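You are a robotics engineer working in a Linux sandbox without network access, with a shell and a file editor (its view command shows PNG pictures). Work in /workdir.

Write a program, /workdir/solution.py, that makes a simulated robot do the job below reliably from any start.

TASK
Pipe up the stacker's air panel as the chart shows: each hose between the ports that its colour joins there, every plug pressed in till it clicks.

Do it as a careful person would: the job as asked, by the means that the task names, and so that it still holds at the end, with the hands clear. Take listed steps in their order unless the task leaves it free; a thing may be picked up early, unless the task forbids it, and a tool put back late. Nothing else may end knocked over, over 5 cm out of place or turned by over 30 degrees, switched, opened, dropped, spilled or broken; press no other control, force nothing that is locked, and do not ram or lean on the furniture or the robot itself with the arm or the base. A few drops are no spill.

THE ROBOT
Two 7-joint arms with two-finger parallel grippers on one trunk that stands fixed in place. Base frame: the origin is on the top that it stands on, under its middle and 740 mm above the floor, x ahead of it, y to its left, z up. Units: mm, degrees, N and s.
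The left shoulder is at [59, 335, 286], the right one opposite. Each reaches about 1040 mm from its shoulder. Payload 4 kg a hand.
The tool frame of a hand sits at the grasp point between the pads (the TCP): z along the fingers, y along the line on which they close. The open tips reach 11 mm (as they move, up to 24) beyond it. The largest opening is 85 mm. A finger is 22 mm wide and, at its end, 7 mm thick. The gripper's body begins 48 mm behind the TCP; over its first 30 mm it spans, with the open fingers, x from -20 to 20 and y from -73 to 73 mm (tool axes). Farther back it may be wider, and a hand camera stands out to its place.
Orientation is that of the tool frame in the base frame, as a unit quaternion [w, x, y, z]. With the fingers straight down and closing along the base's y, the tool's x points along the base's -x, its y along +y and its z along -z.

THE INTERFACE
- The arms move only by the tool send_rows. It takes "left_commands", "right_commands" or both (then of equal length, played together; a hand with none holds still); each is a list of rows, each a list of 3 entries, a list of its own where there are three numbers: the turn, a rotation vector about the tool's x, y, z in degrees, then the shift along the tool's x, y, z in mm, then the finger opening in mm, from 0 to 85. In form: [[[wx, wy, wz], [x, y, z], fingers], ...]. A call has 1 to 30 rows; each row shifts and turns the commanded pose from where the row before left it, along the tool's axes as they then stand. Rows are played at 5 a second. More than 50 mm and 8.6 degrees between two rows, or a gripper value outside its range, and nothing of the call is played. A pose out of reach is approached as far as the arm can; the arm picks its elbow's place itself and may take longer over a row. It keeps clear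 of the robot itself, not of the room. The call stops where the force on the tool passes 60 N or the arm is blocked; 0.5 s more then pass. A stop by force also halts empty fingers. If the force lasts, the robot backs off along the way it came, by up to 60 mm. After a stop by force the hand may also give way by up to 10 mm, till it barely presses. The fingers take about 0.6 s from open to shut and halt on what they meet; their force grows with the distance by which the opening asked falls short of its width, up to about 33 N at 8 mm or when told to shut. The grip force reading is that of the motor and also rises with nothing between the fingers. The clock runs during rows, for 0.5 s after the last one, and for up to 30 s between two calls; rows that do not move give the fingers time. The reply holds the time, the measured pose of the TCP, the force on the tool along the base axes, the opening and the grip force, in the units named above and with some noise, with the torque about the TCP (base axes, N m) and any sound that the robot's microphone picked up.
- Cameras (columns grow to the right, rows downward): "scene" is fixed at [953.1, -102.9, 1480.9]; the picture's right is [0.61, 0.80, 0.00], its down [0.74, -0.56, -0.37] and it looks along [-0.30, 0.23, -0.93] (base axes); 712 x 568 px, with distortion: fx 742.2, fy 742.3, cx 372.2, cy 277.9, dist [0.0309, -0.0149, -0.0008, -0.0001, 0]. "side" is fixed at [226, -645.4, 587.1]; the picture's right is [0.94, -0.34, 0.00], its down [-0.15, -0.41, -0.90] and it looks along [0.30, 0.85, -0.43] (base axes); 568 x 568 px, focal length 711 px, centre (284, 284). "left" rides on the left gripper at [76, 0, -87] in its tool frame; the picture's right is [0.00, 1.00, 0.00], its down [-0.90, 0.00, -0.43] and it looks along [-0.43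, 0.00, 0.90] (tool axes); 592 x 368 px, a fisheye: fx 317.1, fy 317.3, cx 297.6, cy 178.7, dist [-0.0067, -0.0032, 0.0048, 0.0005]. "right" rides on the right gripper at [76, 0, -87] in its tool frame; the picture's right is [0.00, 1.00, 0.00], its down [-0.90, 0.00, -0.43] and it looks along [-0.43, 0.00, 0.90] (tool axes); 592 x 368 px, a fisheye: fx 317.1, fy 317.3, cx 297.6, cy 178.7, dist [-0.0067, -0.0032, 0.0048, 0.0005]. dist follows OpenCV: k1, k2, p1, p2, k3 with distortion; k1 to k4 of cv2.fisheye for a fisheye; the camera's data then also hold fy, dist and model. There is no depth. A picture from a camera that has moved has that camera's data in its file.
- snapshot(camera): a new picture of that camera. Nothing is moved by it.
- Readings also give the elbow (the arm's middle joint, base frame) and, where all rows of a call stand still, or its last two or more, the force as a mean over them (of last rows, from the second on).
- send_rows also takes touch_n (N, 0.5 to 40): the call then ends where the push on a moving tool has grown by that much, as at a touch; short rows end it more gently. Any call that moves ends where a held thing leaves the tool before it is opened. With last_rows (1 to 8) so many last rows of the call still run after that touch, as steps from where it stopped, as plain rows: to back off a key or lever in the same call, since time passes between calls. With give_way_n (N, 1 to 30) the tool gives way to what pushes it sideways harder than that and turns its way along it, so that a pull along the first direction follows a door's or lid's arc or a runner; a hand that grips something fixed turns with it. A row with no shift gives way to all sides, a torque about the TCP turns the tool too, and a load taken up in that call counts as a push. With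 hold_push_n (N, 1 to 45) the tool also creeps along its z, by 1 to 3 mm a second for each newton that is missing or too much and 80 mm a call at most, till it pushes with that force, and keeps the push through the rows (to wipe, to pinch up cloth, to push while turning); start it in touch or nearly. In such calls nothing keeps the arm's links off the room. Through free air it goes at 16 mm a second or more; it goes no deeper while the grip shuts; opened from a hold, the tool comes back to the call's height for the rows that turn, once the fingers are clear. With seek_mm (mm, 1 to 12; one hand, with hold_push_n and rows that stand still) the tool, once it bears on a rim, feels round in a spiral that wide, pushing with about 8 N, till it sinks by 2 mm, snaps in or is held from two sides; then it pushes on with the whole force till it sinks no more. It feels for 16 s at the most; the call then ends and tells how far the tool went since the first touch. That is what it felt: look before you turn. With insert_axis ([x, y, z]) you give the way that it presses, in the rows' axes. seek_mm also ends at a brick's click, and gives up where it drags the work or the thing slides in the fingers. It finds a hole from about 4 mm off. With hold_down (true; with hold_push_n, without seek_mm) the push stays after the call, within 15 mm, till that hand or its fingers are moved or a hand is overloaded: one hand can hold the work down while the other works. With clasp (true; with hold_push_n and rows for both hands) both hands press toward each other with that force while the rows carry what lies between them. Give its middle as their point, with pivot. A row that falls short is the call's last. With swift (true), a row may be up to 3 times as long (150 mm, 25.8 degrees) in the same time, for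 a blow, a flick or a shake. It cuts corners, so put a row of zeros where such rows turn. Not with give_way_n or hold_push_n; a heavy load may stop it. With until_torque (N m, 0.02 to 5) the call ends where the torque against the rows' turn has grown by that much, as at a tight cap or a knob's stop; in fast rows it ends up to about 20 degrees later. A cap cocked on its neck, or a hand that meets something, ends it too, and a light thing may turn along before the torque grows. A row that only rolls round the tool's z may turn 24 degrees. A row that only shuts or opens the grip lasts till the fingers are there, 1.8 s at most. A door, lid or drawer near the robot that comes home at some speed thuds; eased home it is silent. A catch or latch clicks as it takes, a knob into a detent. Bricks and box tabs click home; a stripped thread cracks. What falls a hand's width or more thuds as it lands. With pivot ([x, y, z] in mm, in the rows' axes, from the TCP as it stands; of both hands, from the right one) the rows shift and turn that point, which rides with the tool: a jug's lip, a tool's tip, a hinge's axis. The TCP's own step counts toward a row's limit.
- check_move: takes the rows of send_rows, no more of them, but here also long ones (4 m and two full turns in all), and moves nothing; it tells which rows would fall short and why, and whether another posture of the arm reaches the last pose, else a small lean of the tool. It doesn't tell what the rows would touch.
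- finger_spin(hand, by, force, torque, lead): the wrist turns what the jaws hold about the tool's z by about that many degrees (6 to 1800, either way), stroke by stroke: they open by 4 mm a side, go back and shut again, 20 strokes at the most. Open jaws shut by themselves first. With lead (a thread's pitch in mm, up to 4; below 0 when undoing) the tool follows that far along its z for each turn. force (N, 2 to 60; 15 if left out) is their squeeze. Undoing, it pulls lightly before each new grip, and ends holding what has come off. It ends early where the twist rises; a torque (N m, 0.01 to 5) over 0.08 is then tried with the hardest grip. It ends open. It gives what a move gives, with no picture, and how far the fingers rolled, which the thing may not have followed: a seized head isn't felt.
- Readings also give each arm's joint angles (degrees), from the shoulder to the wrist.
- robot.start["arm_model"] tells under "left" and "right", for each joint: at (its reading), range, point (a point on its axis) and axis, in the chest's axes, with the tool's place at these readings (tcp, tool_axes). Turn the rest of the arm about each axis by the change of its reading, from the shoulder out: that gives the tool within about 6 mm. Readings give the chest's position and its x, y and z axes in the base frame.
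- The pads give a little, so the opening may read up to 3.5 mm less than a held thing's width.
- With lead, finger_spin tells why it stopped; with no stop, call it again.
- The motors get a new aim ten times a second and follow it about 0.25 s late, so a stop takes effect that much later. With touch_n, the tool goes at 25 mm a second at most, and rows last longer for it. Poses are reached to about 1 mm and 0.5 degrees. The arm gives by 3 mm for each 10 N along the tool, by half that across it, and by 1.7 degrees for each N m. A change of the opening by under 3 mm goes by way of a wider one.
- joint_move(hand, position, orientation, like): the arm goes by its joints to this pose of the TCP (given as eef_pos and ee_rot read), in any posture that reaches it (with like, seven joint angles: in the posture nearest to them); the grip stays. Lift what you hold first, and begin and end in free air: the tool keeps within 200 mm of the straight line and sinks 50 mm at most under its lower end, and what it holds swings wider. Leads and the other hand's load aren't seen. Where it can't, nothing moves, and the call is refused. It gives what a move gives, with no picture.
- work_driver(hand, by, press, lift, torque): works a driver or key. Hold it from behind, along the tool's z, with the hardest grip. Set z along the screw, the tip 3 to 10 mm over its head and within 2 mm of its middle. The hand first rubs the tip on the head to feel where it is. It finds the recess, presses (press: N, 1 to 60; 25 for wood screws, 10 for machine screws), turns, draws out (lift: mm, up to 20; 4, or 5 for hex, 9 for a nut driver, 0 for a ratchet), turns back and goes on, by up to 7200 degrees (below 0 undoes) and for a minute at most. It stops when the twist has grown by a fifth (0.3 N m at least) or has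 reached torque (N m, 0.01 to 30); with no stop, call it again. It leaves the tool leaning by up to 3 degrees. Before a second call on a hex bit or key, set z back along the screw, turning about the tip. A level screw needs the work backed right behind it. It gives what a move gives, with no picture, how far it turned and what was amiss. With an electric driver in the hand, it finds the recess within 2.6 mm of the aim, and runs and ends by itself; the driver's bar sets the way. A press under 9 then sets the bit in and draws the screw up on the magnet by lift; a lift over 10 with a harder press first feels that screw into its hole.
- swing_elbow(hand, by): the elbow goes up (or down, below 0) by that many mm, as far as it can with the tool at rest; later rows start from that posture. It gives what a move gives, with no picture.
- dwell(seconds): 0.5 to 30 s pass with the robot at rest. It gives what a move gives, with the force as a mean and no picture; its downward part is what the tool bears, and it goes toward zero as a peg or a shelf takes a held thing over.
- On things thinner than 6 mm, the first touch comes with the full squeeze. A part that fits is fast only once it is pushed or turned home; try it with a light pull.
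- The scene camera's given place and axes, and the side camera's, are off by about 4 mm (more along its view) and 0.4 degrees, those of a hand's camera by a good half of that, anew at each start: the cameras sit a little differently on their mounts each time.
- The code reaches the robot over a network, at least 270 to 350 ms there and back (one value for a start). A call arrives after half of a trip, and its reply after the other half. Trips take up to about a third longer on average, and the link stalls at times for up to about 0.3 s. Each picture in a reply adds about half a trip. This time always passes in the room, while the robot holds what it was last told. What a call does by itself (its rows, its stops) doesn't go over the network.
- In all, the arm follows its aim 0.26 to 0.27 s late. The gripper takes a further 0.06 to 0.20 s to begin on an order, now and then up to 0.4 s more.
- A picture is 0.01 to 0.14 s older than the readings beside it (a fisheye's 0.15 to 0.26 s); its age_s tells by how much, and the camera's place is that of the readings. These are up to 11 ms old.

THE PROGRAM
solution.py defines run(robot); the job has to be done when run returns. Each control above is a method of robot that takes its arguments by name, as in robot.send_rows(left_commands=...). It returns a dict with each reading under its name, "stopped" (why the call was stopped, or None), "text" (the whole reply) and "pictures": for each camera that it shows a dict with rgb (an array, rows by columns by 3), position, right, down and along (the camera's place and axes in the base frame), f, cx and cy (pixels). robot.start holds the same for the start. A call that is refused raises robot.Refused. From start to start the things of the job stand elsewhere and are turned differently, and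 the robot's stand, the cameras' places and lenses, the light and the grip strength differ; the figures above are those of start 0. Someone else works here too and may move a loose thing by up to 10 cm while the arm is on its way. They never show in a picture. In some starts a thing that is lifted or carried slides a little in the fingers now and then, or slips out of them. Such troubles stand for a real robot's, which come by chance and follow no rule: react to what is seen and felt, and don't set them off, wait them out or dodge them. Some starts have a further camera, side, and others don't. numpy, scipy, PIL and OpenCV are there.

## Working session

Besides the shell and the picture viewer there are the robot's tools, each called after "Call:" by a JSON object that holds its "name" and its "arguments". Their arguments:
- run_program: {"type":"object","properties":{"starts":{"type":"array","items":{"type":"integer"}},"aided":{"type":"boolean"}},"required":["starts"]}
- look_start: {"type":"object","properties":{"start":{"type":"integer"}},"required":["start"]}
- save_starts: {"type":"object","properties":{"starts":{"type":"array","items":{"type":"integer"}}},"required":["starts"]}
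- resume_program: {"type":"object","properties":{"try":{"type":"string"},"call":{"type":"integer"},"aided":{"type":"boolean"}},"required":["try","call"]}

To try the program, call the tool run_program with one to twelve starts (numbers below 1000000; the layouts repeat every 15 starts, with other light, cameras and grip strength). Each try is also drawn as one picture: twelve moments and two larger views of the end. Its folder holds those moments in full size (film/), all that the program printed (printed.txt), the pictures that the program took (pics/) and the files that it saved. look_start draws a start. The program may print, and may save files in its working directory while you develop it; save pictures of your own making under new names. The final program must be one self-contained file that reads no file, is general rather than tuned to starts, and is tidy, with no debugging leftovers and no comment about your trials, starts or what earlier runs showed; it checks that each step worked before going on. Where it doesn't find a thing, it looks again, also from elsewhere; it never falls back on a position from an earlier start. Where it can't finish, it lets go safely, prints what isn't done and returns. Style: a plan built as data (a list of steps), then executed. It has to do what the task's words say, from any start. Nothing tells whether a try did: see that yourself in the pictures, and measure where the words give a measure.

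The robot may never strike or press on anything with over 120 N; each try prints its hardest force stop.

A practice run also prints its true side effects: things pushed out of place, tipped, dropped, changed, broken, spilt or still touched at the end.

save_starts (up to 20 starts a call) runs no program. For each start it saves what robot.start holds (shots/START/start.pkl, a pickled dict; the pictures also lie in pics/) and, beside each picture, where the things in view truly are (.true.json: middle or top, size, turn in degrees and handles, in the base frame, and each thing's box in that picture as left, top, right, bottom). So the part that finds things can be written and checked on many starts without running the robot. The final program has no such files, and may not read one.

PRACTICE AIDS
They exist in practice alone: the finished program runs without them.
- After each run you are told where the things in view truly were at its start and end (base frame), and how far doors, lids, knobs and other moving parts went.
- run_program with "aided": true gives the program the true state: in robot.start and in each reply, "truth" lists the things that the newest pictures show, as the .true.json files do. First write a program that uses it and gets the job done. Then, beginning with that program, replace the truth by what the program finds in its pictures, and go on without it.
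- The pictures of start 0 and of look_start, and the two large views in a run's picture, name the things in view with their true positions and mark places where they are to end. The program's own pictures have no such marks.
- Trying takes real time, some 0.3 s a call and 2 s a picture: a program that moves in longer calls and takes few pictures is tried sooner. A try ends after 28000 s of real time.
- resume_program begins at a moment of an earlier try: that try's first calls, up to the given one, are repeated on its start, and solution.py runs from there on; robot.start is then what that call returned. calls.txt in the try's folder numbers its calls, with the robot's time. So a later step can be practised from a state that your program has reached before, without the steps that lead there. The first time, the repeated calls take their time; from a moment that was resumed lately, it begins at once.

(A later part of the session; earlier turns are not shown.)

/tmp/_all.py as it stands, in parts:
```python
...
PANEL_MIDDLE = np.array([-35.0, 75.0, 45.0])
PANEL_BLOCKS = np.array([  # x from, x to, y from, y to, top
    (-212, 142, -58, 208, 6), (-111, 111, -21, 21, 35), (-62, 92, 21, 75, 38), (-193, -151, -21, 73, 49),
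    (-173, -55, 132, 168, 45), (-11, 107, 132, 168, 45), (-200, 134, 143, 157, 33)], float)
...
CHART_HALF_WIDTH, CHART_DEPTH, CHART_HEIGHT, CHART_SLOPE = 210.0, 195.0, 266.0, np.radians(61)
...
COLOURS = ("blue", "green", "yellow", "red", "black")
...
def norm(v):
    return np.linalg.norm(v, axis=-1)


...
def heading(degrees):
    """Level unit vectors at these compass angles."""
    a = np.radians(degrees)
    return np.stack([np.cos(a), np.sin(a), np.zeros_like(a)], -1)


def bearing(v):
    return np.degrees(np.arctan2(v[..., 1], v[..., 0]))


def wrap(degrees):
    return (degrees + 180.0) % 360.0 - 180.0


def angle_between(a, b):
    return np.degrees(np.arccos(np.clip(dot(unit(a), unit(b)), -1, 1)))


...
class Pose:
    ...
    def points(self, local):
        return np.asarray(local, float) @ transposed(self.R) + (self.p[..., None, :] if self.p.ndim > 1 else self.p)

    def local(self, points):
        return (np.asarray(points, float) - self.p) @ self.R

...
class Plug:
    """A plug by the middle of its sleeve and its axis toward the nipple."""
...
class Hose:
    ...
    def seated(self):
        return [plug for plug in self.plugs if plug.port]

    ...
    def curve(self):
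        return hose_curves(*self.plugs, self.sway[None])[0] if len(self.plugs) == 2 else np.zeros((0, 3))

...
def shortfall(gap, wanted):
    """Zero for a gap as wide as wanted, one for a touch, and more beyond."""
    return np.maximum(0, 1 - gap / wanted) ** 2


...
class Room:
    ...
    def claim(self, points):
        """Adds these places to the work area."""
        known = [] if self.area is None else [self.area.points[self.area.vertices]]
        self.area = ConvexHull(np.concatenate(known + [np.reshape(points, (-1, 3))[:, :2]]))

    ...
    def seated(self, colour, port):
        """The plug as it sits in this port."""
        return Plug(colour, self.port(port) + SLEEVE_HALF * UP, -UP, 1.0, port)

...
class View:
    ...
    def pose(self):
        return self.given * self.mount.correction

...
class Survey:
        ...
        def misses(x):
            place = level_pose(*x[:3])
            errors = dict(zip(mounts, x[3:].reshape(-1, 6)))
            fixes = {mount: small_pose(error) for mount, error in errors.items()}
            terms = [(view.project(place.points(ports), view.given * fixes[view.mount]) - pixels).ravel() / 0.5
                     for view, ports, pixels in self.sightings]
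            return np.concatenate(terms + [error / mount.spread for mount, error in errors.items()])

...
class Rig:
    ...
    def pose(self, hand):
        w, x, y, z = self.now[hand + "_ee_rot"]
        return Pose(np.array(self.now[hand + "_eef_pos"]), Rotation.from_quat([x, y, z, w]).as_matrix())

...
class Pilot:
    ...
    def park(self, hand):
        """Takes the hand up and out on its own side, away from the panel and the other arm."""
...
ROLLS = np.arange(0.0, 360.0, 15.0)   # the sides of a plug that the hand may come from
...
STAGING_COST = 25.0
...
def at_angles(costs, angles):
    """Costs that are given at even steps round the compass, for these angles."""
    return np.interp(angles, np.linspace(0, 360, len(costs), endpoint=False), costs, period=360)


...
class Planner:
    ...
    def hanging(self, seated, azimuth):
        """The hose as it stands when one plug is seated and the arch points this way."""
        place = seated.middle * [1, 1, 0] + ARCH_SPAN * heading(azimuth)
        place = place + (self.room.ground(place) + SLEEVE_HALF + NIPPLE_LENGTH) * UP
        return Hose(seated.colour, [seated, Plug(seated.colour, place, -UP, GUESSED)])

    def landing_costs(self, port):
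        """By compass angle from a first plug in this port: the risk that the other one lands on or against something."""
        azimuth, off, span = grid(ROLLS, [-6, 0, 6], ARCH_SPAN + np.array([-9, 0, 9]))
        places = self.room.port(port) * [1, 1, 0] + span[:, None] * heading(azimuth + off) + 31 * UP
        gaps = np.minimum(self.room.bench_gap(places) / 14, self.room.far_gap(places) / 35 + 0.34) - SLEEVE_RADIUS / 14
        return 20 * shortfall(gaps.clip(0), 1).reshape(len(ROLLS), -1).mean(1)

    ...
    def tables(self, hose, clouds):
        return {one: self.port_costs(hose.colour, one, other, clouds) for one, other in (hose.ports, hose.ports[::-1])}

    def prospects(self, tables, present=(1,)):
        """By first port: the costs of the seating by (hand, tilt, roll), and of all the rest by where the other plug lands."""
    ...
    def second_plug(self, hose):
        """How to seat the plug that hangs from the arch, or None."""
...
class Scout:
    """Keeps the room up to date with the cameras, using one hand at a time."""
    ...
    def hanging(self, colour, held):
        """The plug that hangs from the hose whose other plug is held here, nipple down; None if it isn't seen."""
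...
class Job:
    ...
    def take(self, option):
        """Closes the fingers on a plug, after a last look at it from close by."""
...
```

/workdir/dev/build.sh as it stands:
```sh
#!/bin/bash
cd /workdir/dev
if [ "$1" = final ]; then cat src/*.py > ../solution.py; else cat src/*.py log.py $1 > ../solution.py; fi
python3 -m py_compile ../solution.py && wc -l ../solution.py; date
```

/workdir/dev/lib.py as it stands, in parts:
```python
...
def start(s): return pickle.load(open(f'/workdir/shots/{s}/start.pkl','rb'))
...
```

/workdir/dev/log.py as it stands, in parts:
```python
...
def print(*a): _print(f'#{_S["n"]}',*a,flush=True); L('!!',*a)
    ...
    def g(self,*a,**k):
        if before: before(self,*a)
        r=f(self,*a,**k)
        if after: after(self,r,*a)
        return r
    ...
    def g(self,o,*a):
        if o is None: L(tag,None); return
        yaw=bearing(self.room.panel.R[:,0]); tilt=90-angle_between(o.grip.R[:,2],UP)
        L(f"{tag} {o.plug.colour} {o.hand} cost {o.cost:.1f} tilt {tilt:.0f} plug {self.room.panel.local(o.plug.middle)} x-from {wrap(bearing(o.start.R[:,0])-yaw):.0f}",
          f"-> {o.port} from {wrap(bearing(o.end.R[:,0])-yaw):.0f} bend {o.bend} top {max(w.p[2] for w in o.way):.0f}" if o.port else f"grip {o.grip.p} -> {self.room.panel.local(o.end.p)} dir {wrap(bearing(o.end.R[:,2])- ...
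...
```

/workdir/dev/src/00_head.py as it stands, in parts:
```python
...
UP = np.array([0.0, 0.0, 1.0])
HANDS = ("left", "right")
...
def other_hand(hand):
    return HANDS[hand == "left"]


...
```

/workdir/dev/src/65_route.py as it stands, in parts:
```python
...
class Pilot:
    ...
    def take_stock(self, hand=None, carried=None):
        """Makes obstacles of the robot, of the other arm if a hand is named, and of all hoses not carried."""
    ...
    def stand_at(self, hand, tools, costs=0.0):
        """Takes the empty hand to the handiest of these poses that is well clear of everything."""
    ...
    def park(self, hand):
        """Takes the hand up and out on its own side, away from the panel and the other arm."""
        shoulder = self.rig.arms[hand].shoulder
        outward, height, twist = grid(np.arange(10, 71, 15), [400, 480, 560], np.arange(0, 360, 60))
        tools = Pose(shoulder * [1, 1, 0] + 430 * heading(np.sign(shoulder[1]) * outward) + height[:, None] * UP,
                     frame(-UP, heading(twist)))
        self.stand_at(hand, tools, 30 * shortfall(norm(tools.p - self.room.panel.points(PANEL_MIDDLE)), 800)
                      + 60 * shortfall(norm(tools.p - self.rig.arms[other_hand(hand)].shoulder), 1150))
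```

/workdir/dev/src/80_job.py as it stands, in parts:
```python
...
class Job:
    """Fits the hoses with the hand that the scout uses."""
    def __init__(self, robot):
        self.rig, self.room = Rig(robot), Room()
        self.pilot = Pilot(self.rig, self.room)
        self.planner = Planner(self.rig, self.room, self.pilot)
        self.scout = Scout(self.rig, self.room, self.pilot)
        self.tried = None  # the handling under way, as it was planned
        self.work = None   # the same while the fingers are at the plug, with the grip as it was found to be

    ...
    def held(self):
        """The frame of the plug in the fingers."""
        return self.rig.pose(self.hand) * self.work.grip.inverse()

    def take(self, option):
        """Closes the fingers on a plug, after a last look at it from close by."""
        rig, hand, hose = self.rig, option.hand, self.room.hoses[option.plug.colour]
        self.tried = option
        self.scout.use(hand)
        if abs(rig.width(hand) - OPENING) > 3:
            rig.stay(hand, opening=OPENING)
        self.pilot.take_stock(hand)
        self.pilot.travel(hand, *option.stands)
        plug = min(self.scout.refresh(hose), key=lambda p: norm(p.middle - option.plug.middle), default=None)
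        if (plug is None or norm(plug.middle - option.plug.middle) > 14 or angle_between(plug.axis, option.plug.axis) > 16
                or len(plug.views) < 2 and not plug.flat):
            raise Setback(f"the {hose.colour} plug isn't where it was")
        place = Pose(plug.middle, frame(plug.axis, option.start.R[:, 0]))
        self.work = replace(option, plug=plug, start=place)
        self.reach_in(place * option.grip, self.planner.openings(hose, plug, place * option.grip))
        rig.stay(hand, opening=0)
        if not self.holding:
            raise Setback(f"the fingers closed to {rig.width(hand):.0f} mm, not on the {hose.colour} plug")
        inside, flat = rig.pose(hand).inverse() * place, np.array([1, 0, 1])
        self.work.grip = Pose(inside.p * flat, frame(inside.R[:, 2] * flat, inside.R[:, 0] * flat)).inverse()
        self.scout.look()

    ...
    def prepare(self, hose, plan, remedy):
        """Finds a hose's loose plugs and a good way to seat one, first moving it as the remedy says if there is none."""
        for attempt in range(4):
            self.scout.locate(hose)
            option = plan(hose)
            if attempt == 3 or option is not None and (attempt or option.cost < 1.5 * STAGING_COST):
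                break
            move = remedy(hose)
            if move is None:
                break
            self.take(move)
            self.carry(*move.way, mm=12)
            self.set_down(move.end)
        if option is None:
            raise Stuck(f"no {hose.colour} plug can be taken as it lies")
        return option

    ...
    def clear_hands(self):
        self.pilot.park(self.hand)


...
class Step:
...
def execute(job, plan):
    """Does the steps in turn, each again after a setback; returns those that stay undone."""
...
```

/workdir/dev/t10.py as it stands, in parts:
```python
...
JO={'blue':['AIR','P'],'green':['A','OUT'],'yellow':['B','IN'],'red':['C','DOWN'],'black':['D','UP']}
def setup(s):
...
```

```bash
            hose.plugs=pl.hanging(room.seated(col,o.port),bearing(o.end.R[:,0])+o.bend).plugs; hose.plugs[1].match=1
            out.append(show(pl.second_plug(hose)))
        print('  ',col,' | '.join(out))
        room.hoses[col]=Hose(col,[room.seated(col,p) for p in JO[col]])
E
(python3 t11.py 0 1 2 3 4 5 6 7 > /tmp/a.txt 2>&1 &  python3 t11.py 8 9 10 11 12 13 14 > /tmp/b.txt 2>&1; wait); cat /tmp/a.txt /tmp/b.txt
```

```text
start 0 park [ 389. -606.  400.] [389. 607. 400.]
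   black None | l 11 t-30 stage[178. 241.] | l 4 t45 D@135 land 45 | l 5 t55 UP@-150 top 115
   red None | l 12 t-30 stage[198. 209.] | l 15 t45 DOWN@60 land -30 | l 13 t55 C@165 top 205
   green l 8 t45 A@-135 land 135 | l 5 t55 OUT@-150 top 115
   yellow l 9 t45 IN@-135 land -45 | l 12 t45 B@-105 top 160
   blue l 6 t45 AIR@-135 land -45 | l 4 t45 P@-105 top 115
start 1 park [ 389. -606.  400.] [389. 607. 400.]
   black None | l 8 t-15 stage[218. 181.] | l 4 t45 D@135 land 45 | l 5 t55 UP@-150 top 115
   red None | l 8 t-45 stage[-185.  -91.] | l 19 t55 DOWN@45 land -45 | l 14 t55 C@165 top 115
   green r 10 t45 OUT@165 land -105 | l 3 t45 A@-150 top 115
   yellow r 11 t45 IN@-135 land -45 | l 12 t45 B@-105 top 160
   blue l 6 t45 AIR@-135 land -45 | l 4 t45 P@-105 top 115
start 2 park [ 306. -682.  400.] [207. 734. 400.]
   green l 9 t55 OUT@-30 land -120 | l 3 t55 A@-15 top 115
   black l 17 t35 D@-90 land -0 | l 10 t45 UP@-0 top 115
   red l 11 t35 DOWN@30 land -60 | l 5 t45 C@-105 top 115
   yellow r 18 t35 IN@-135 land -45 | l 12 t55 B@-90 top 160
   blue l 4 t45 AIR@-135 land -45 | l 2 t45 P@-90 top 115
start 3 park [ 307. -682.  400.] [307. 682. 400.]
   green l 8 t45 OUT@-30 land -120 | l 3 t55 A@-15 top 115
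   black l 23 t35 D@-90 land -0 | l 9 t45 UP@-0 top 115
   red None | l 3 t-30 stage[153. -99.] | l 8 t45 DOWN@30 land -60 | l 4 t45 C@-105 top 115
   yellow r 25 t35 IN@-135 land -45 | l 12 t55 B@-90 top 160
   blue l 7 t45 AIR@-135 land -45 | l 2 t45 P@-90 top 115
start 4 park [ 207. -734.  400.] [449. 512. 400.]
   black l 14 t35 D@135 land 45 | l 4 t55 UP@180 top 115
   red None | l 23 t-30 stage[-180.  -93.] | l 32 t35 C@-135 land 135 | l 8 t55 DOWN@45 top 205
   yellow r 7 t45 IN@-135 land -45 | l 2 t45 B@-150 top 115
   green l 14 t45 A@-135 land 135 | l 12 t55 OUT@105 top 205
   blue l 5 t45 P@165 land -105 | l 4 t45 AIR@165 top 116
start 5 park [ 389. -606.  400.] [449. 512. 400.]
   black None | l 8 t-15 stage[187. 272.] | l 3 t45 D@135 land 45 | l 4 t45 UP@-165 top 115
   red None | l 11 t-30 stage[190. 224.] | l 17 t45 DOWN@75 land -15 | l 25 t55 C@120 top 245
   yellow r 7 t45 IN@-135 land -45 | l 2 t45 B@-150 top 115
   green l 12 t45 A@-135 land 135 | l 10 t55 OUT@105 top 205
   blue l 6 t45 P@165 land -105 | l 4 t45 AIR@165 top 116
start 6 park [ 390. -606.  400.] [450. 512. 400.]
   black None | l 15 t-15 stage[208. 167.] | l 5 t45 D@135 land 45 | l 4 t55 UP@-180 top 115
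   red None | l 22 t-15 stage[225. 190.] | l 26 t45 DOWN@45 land -45 | l 24 t55 C@165 top 115
   yellow l 6 t45 IN@-135 land -45 | l 2 t45 B@-150 top 115
   green l 11 t45 A@-135 land 135 | l 14 t55 OUT@120 top 205
   blue l 6 t45 P@165 land -105 | l 4 t45 AIR@165 top 116
start 7 park [ 389. -606.  400.] [449. 512. 400.]
   black None | l 3 t-15 stage[219. 164.] | l 3 t45 D@135 land 45 | l 5 t45 UP@-165 top 115
   red None | l 7 t-45 stage[-170.  -91.] | l 15 t45 DOWN@45 land -45 | l 14 t55 C@165 top 115
   yellow r 7 t45 IN@-135 land -45 | l 2 t45 B@-150 top 115
   green l 12 t45 A@-135 land 135 | l 12 t55 OUT@75 top 115
   blue l 6 t45 P@165 land -105 | l 4 t45 AIR@165 top 116
start 8 park [ 207. -734.  400.] [449. 512. 400.]
   black None | l 9 t-15 stage[213. 239.] | l 3 t45 D@135 land 45 | l 3 t45 UP@-165 top 115
   red None | l 33 t-30 stage[-235. -105.] | l 20 t45 DOWN@60 land -30 | l 30 t55 C@165 top 160
   yellow l 8 t45 IN@-135 land -45 | l 2 t45 B@-150 top 115
   green r 14 t45 A@-135 land 135 | l 11 t55 OUT@75 top 115
   blue l 6 t45 P@165 land -105 | l 4 t45 AIR@165 top 116
start 9 park [ 307. -682.  400.] [307. 682. 400.]
   green l 8 t45 OUT@-29 land -119 | l 3 t55 A@-29 top 115
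   black l 23 t35 D@-74 land 16 | l 6 t45 UP@1 top 115
   yellow r 18 t45 IN@-134 land -44 | l 12 t55 B@-89 top 160
   blue l 5 t45 AIR@-134 land -44 | l 2 t45 P@-89 top 115
   red l 11 t35 DOWN@31 land -59 | l 4 t55 C@-89 top 115
start 10 park [ 307. -682.  400.] [449. 512. 400.]
   black None | l 9 t-15 stage[215. 236.] | l 3 t45 D@135 land 45 | l 4 t45 UP@-150 top 115
   red None | l 22 t-30 stage[-323.  -11.] | l 15 t45 C@-135 land -45 | l 38 t45 DOWN@-120 top 205
   yellow r 7 t45 IN@-135 land -45 | l 2 t45 B@-150 top 115
   green l 10 t45 A@-135 land 135 | l 11 t55 OUT@75 top 205
   blue l 7 t45 P@165 land -105 | l 4 t45 AIR@165 top 116
start 11 park [ 207. -733.  400.] [389. 607. 400.]
   black None | l 4 t-15 stage[188. 234.] | l 3 t45 D@135 land 45 | l 5 t45 UP@-165 top 115
   red None | l 15 t-30 stage[210. 188.] | l 14 t45 DOWN@45 land 135 | l 12 t55 C@180 top 115
   yellow l 7 t45 IN@-135 land -45 | l 2 t45 B@-150 top 115
   green l 14 t45 A@-135 land 135 | l 10 t55 OUT@75 top 115
   blue l 5 t45 AIR@-135 land -45 | l 4 t45 P@-105 top 115
start 12 park [ 307. -682.  400.] [449. 512. 400.]
   black None | l 6 t-15 stage[217. 225.] | l 3 t45 D@135 land 45 | l 3 t45 UP@-165 top 115
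   red None | l 26 t-45 stage[-221. -106.] | l 20 t45 DOWN@60 land -30 | l 30 t55 C@165 top 160
   yellow r 7 t45 IN@-135 land -45 | l 2 t45 B@-150 top 115
   green l 9 t45 A@-135 land 135 | l 11 t55 OUT@90 top 205
   blue l 5 t45 P@165 land -105 | l 4 t45 AIR@165 top 116
start 13 park [ 307. -682.  400.] [207. 734. 400.]
   green l 7 t45 OUT@-30 land -120 | l 3 t55 A@-30 top 115
   yellow l 13 t55 B@-45 land -135 | l 7 t45 IN@-75 top 115
   black l 18 t35 D@-90 land 0 | l 9 t45 UP@0 top 115
   red l 28 t35 DOWN@-75 land 15 | l 15 t55 C@-90 top 205
   blue l 6 t45 AIR@-135 land -45 | l 2 t45 P@-90 top 115
start 14 park [ 306. -682.  400.] [207. 734. 400.]
   green l 7 t45 OUT@-30 land -120 | l 3 t55 A@-15 top 115
   yellow l 14 t55 B@-45 land -135 | l 6 t45 IN@-75 top 115
   blue l 10 t45 AIR@-135 land -45 | l 2 t45 P@-90 top 115
   black None | l 3 t-15 stage[207.  35.] | l 8 t55 D@-30 land 60 | l 4 t45 UP@15 top 115
   red l 11 t35 DOWN@30 land -60 | l 4 t55 C@-90 top 115
```

```bash
cd /workdir/dev; python3 - <<'E'
def sub(f,a,b):
    s=open('src/'+f).read(); assert s.count(a)==1,(f,a[:60],s.count(a)); open('src/'+f,'w').write(s.replace(a,b))
sub('65_route.py','''        self.stand_at(hand, tools, 30 * shortfall(norm(tools.p - self.room.panel.points(PANEL_MIDDLE)), 800)
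                      + 60 * shortfall(norm(tools.p - self.rig.arms[other_hand(hand)].shoulder), 1150))
''','''        beside_panel = shoulder[1] * self.room.panel.p[1] > 0
        self.stand_at(hand, tools, np.abs(outward - (55 if beside_panel else 25)) / 6 + np.abs(height - 480) / 100)
''')
E
cat > t22.py <<'E'
from t10 import *
s=int(sys.argv[1]); f,rig,room,pilot,pl,ch=setup(s); yaw=bearing(room.panel.R[:,0])
for col,oth in (('red','black'),('black','red')):
  for c in JO: room.hoses[c]=Hose(c,[],JO[c])
  room.hoses[oth]=Hose(oth,[room.seated(oth,p) for p in JO[oth]],JO[oth]); pilot.take_stock(carried=col)
  T=pl.tables(room.hoses[col],[pilot.cloud]); P=pl.prospects(T)
  idx=np.argsort(wrap(ROLLS-yaw)); f2=lambda v:' '.join('  -' if x>=99 else '%3.0f'%x for x in v[idx])
  print(col,'      ',' '.join('%3.0f'%(x/10) for x in wrap(ROLLS-yaw)[idx]))
  for port in T:
    first,land,second=T[port]
    print(f'{port:4} base ',f2(first[0,0].min(0))); print(f'{port:4} first',f2(first.sum(0)[0].min(0))); print(f'{port:4} secnd',f2(second.sum(0)[0].min(0)))
    print(f'{port:4} lrisk',f2(pl.landing_costs(port))); print(f'{port:4} ltake',f2(at_angles(land.sum(0).min((1,2,3)).clip(0,100),ROLLS))); print(f'{port:4} finis',f2(P[port][1]))
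E
python3 t22.py 8
```

```text
red        -17 -15 -14 -12 -11  -9  -8  -6  -5  -3  -2  -0   1   3   4   6   7   9  10  12  13  15  16  18
C    base    0   0   0   2   -   -   -   -   -   -   -   -   -   3   0   0   1   0   1   0   0   0   0   0
C    first   0   0   0   2   -   -   -   -   -   -   -   -   -  23  19  10   5   9  16   4   1   0   0   0
C    secnd   0   0   0   2   -   -   -   -   -   -   -   -   -  24  19  21  18  13  17   4   1   0   0   0
C    lrisk  20   7   0   0   0   0   0   0   0   5  14  12  14   8  15  20  20  18  20  20  20  20  20  20
C    ltake   0   0   0   0   0   0   0   0   0  19  38  22   6  53   -  53   5   4   2   1   0   0   0   0
C    finis  28  19  17  24  31  24  16  13  10  33  60  39  22  62   -  73  26  24  24  23  22  22  23  26
DOWN base    0   0   0   0   0   1   -   -   -   -   -   -   -   2   1   1   1   1   1   1   0   0   0   0
DOWN first  11   8  11   7  10  15   -   -   -   -   -   -   -   2   1   1   1   1   1   2   8   5   4   9
DOWN secnd  11   8  11  14  23  17   -   -   -   -   -   -   -   2   1   1   1   1   1   2   8   5   4   9
DOWN lrisk  19   4   3  12  18  17   2   0   0   0   0   0   0   0   0   0   0   0   0   0   0   3  18  20
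DOWN ltake  19  16  13   8   3   6   9   6   2   1   1   2   3   4   5   4   3   3   4   3   2   8  14  16
DOWN finis  38  21  18  22  21  24  11  10  11  10   9  11  13  19  25  31  36  27  18  13   9  16  35  38
black        -17 -15 -14 -12 -11  -9  -8  -6  -5  -3  -2  -0   1   3   4   6   7   9  10  12  13  15  16  18
D    base    0   0   0   -   -   -   -   -   -   -   -   -   -   -   2   0   0   1   0   0   0   0   0   0
D    first  15  13  19   -   -   -   -   -   -   -   -   -   -   -   2   2   6  18  10  10  18  14  16   8
D    secnd  15  13  19   -   -   -   -   -   -   -   -   -   -   -   3   2   6  19  14  29  23  14  16   8
D    lrisk  20   7   0   0   0   0   0   0   0   0   0   0   0   0   0   0   5  18  20  20  20  20  20  20
D    ltake   5   3   0   0   0   0   0   1   1   1   0   0   0   1   1   4   6   7   7   5   4   4   4   5
D    finis  27  13   5   8  12  18  25  25  26  18  10   7   4   4   3   5  12  25  27  26  24  25  26  27
UP   base    0   0   0   0   0   0   1   2   3   3   2   1   1   1   0   1   1   2   2   1   1   1   1   0
UP   first   0   0   0   0   0   2  10  15  14  13  12  10   4   4   7   2   1   2   2   1   1   1   1   0
UP   secnd   0   0   0   0   0   3  14  28  18  14  12  10   4   4   7   2   1   2   2   1   1   1   1   0
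UP   lrisk  19   4   3  12  18  20  18  13   3   3  18  20  19   4   0   0   0   0   0   0   0   3  18  20
UP   ltake   0   1   1   1   0   0   0  12  24  20  17  17  18   9   1   2   4   3   2   2   2   1   0   0
UP   finis  25  10   9  20  27  28  26  34  37  30  38  40  39  21  13  15  17  22  26  26  26  23  30  29
```

```bash
cd /workdir/dev; cat > t23.py <<'E'
from t10 import *
s=int(sys.argv[1]); f,rig,room,pilot,pl,ch=setup(s); yaw=bearing(room.panel.R[:,0]); pilot.park('right'); pilot.park('left')
col,oth,port=sys.argv[2:5]
for c in JO: room.hoses[c]=Hose(c,[],JO[c])
room.hoses[oth]=Hose(oth,[room.seated(oth,p) for p in JO[oth]],JO[oth]); hose=room.hoses[col]
wr=pl.way_round; cp=pl.complete
def w(*a):
    r=wr(*a); w.c=r[1]; return r
def c(o):
    b=o.cost; cp(o); print(f"   take@{wrap(bearing(o.start.R[:,0])-yaw):.0f} seat@{wrap(bearing(o.end.R[:,0])-yaw):.0f} t{90-angle_between(o.grip.R[:,2],UP):.0f} holds {b-w.c:.1f} way {w.c:.1f} top {max(x.p[2] for x in o.way):.0f} arm {o.cost-b:.1f}"); return o
pl.way_round=w; pl.complete=c
for az in map(float,sys.argv[5:]):
    hose.plugs=pl.hanging(room.seated(col,port),az+yaw).plugs; print('land',az); pl.second_plug(hose)
E
python3 t23.py 8 red black DOWN -30 -60;  python3 t23.py 8 black red D -30 30; python3 t23.py 8 black red UP -135
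```

```text
land -30.0
   take@60 seat@-120 t55 holds 9.6 way 1.0 top 115 arm 9758.8
   take@60 seat@-135 t55 holds 12.1 way 1.0 top 115 arm 9766.2
   take@60 seat@-135 t45 holds 12.5 way 1.0 top 115 arm 5647.6
   take@75 seat@-120 t55 holds 13.9 way 1.0 top 115 arm 13936.1
   take@-135 seat@165 t55 holds 16.0 way 11.3 top 160 arm 2.9
   take@-135 seat@180 t55 holds 16.3 way 11.3 top 160 arm 2.9
   take@-135 seat@150 t55 holds 16.5 way 11.3 top 160 arm 2.9
   take@-135 seat@-165 t55 holds 16.8 way 11.3 top 115 arm 2.9
land -60.0
   take@-135 seat@180 t55 holds 12.8 way 12.1 top 115 arm 1.8
   take@-135 seat@165 t55 holds 12.9 way 12.1 top 115 arm 1.8
   take@-135 seat@-165 t55 holds 13.0 way 12.1 top 115 arm 1.8
   take@-150 seat@165 t55 holds 13.2 way 10.0 top 115 arm 1.6
land -30.0
   take@75 seat@-135 t45 holds 15.2 way 1.9 top 160 arm 3.1
   take@75 seat@-150 t45 holds 15.3 way 1.5 top 160 arm 2.6
   take@75 seat@-120 t45 holds 15.3 way 2.5 top 205 arm 3.2
   take@75 seat@-165 t45 holds 15.5 way 1.0 top 115 arm 2.1
land 30.0
   take@75 seat@-165 t45 holds 2.3 way 1.4 top 160 arm 2.7
   take@75 seat@180 t45 holds 2.5 way 1.4 top 160 arm 2.4
   take@75 seat@-150 t45 holds 2.8 way 1.5 top 160 arm 3.9
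   take@75 seat@180 t55 holds 3.3 way 1.4 top 160 arm 1.4
   take@75 seat@-135 t45 holds 3.4 way 1.1 top 115 arm 2.7
   take@75 seat@-165 t55 holds 3.5 way 1.2 top 115 arm 3.2
   take@75 seat@165 t55 holds 3.6 way 1.4 top 160 arm 1.6
   take@75 seat@165 t45 holds 3.7 way 1.4 top 160 arm 3.2
land -135.0
   take@-90 seat@45 t55 holds 6.2 way 1.1 top 115 arm 2072.1
   take@-90 seat@60 t55 holds 6.5 way 1.9 top 115 arm 2016.5
   take@-75 seat@60 t55 holds 7.3 way 2.4 top 115 arm 2027.8
   take@-75 seat@45 t55 holds 7.3 way 1.3 top 115 arm 2019.7
   take@-105 seat@45 t55 holds 9.5 way 1.0 top 115 arm 2075.7
   take@-105 seat@60 t55 holds 10.3 way 1.6 top 115 arm 2063.6
   take@120 seat@180 t55 holds 12.8 way 8.8 top 115 arm 4.1
   take@-90 seat@75 t55 holds 12.8 way 4.0 top 115 arm 2015.5
```

```bash
cd /workdir/dev; python3 - <<'E'
def sub(f,a,b):
    s=open('src/'+f).read(); assert s.count(a)==1,(f,a[:60],s.count(a)); open('src/'+f,'w').write(s.replace(a,b))
sub('80_job.py','''            if attempt == 3 or option is not None and (attempt or option.cost < 1.5 * STAGING_COST):
''','''            if attempt == 3 or option is not None and self.misses[hose.colour] % 4 < 2:
''')
sub('80_job.py','''        self.tried = option
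''','''        self.tried = option
        self.misses[hose.colour] += 1
''')
sub('80_job.py','''        inside, flat = rig''','''        self.misses[hose.colour] = 0
        inside, flat = rig''')
sub('80_job.py','''        self.work = None   # the same''','''        self.misses = dict.fromkeys(COLOURS, 0)  # how often in a row the fingers didn't get a plug
        self.work = None   # the same''')
E
cat > t24.py <<'E'
from t10 import *
import fake
s=int(sys.argv[1]); f,rig,room,pilot,pl,ch=setup(s)
known = [room.panel.points([(x, y, 0) for x in PANEL_BLOCKS[0, :2] for y in PANEL_BLOCKS[0, 2:4]]),room.chart.points([[-CHART_HALF_WIDTH, 0, 0], [CHART_HALF_WIDTH, 0, 0]])]
room.claim(np.concatenate(known + [hose.curve() for hose in room.hoses.values()]))
job=Job(f); job.rig,job.room,job.pilot,job.planner=rig,room,pilot,pl; sc=job.scout=Scout(rig,room,pilot); sc.surveyed=set(HANDS); pilot.park('right')
def ref(h,*a):
    for p in h.loose: p.match=1; p.flat=True
    return h.loose
sc.refresh=sc.locate=ref; sc.look=sc.scene=lambda:None; sc.gaping=lambda *a:False
sc.hanging=lambda c,p:Plug(c,p+76*heading(bearing(job.held.R[:,0])+job.tried.bend+20),-UP)
import lib; lib.fit_sway=lambda *a:0
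fails=[int(x) for x in sys.argv[2]]; sr=f.send_rows
def send(**k):
    r=sr(**k); r['heard']=''
    if k.get('hold_push_n')==16 and not (fails and fails.pop(0)): r['heard']='snap'
    return r
f.send_rows=send
for n in ('lay_down','put_back','set_down','press_in','line_up'):
    def w(n=n,g=getattr(job,n)):
        def h(*a): t=time.time(); r=g(*a); print('  ',n,job.hand,room.panel.local(rig.pose(job.hand).p).round(),'%.0fs'%(time.time()-t)); return r
        return h
    setattr(job,n,w())
sp=pl.second_plug; once=[1]
pl.second_plug=lambda h: None if once and once.pop() else sp(h)
print(execute(job,[Step(c,job.fit,(c,),6) for c in sys.argv[3:]]),f.t); job.clear_hands()
E
python3 t24.py 9 11011 red yellow 2>&1 | tail -30
```

```text
   line_up left [111. 159. 102.] 0s
red: the red plug didn't click into DOWN
   set_down left [252.  20.  80.] 0s
   lay_down left [252.  20.  80.] 2s
   line_up left [ 86. 135. 106.] 0s
   press_in left [ 64.  95. 131.] 0s
   set_down left [211. 122.  93.] 0s
red: the red plug didn't click into C
   set_down left [192.  60.  82.] 0s
   put_back left [192.  60.  82.] 0s
   press_in left [ 98. -30. 121.] 0s
   line_up right [-167.  138.  106.] 9s
   press_in right [-199.  105.  131.] 0s
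   press_in left [-25. -44. 133.] 0s
[] 307.7662933273949
```

```bash
cd /workdir/dev; ./build.sh
```

```text
2332 ../solution.py
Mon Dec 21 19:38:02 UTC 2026
```

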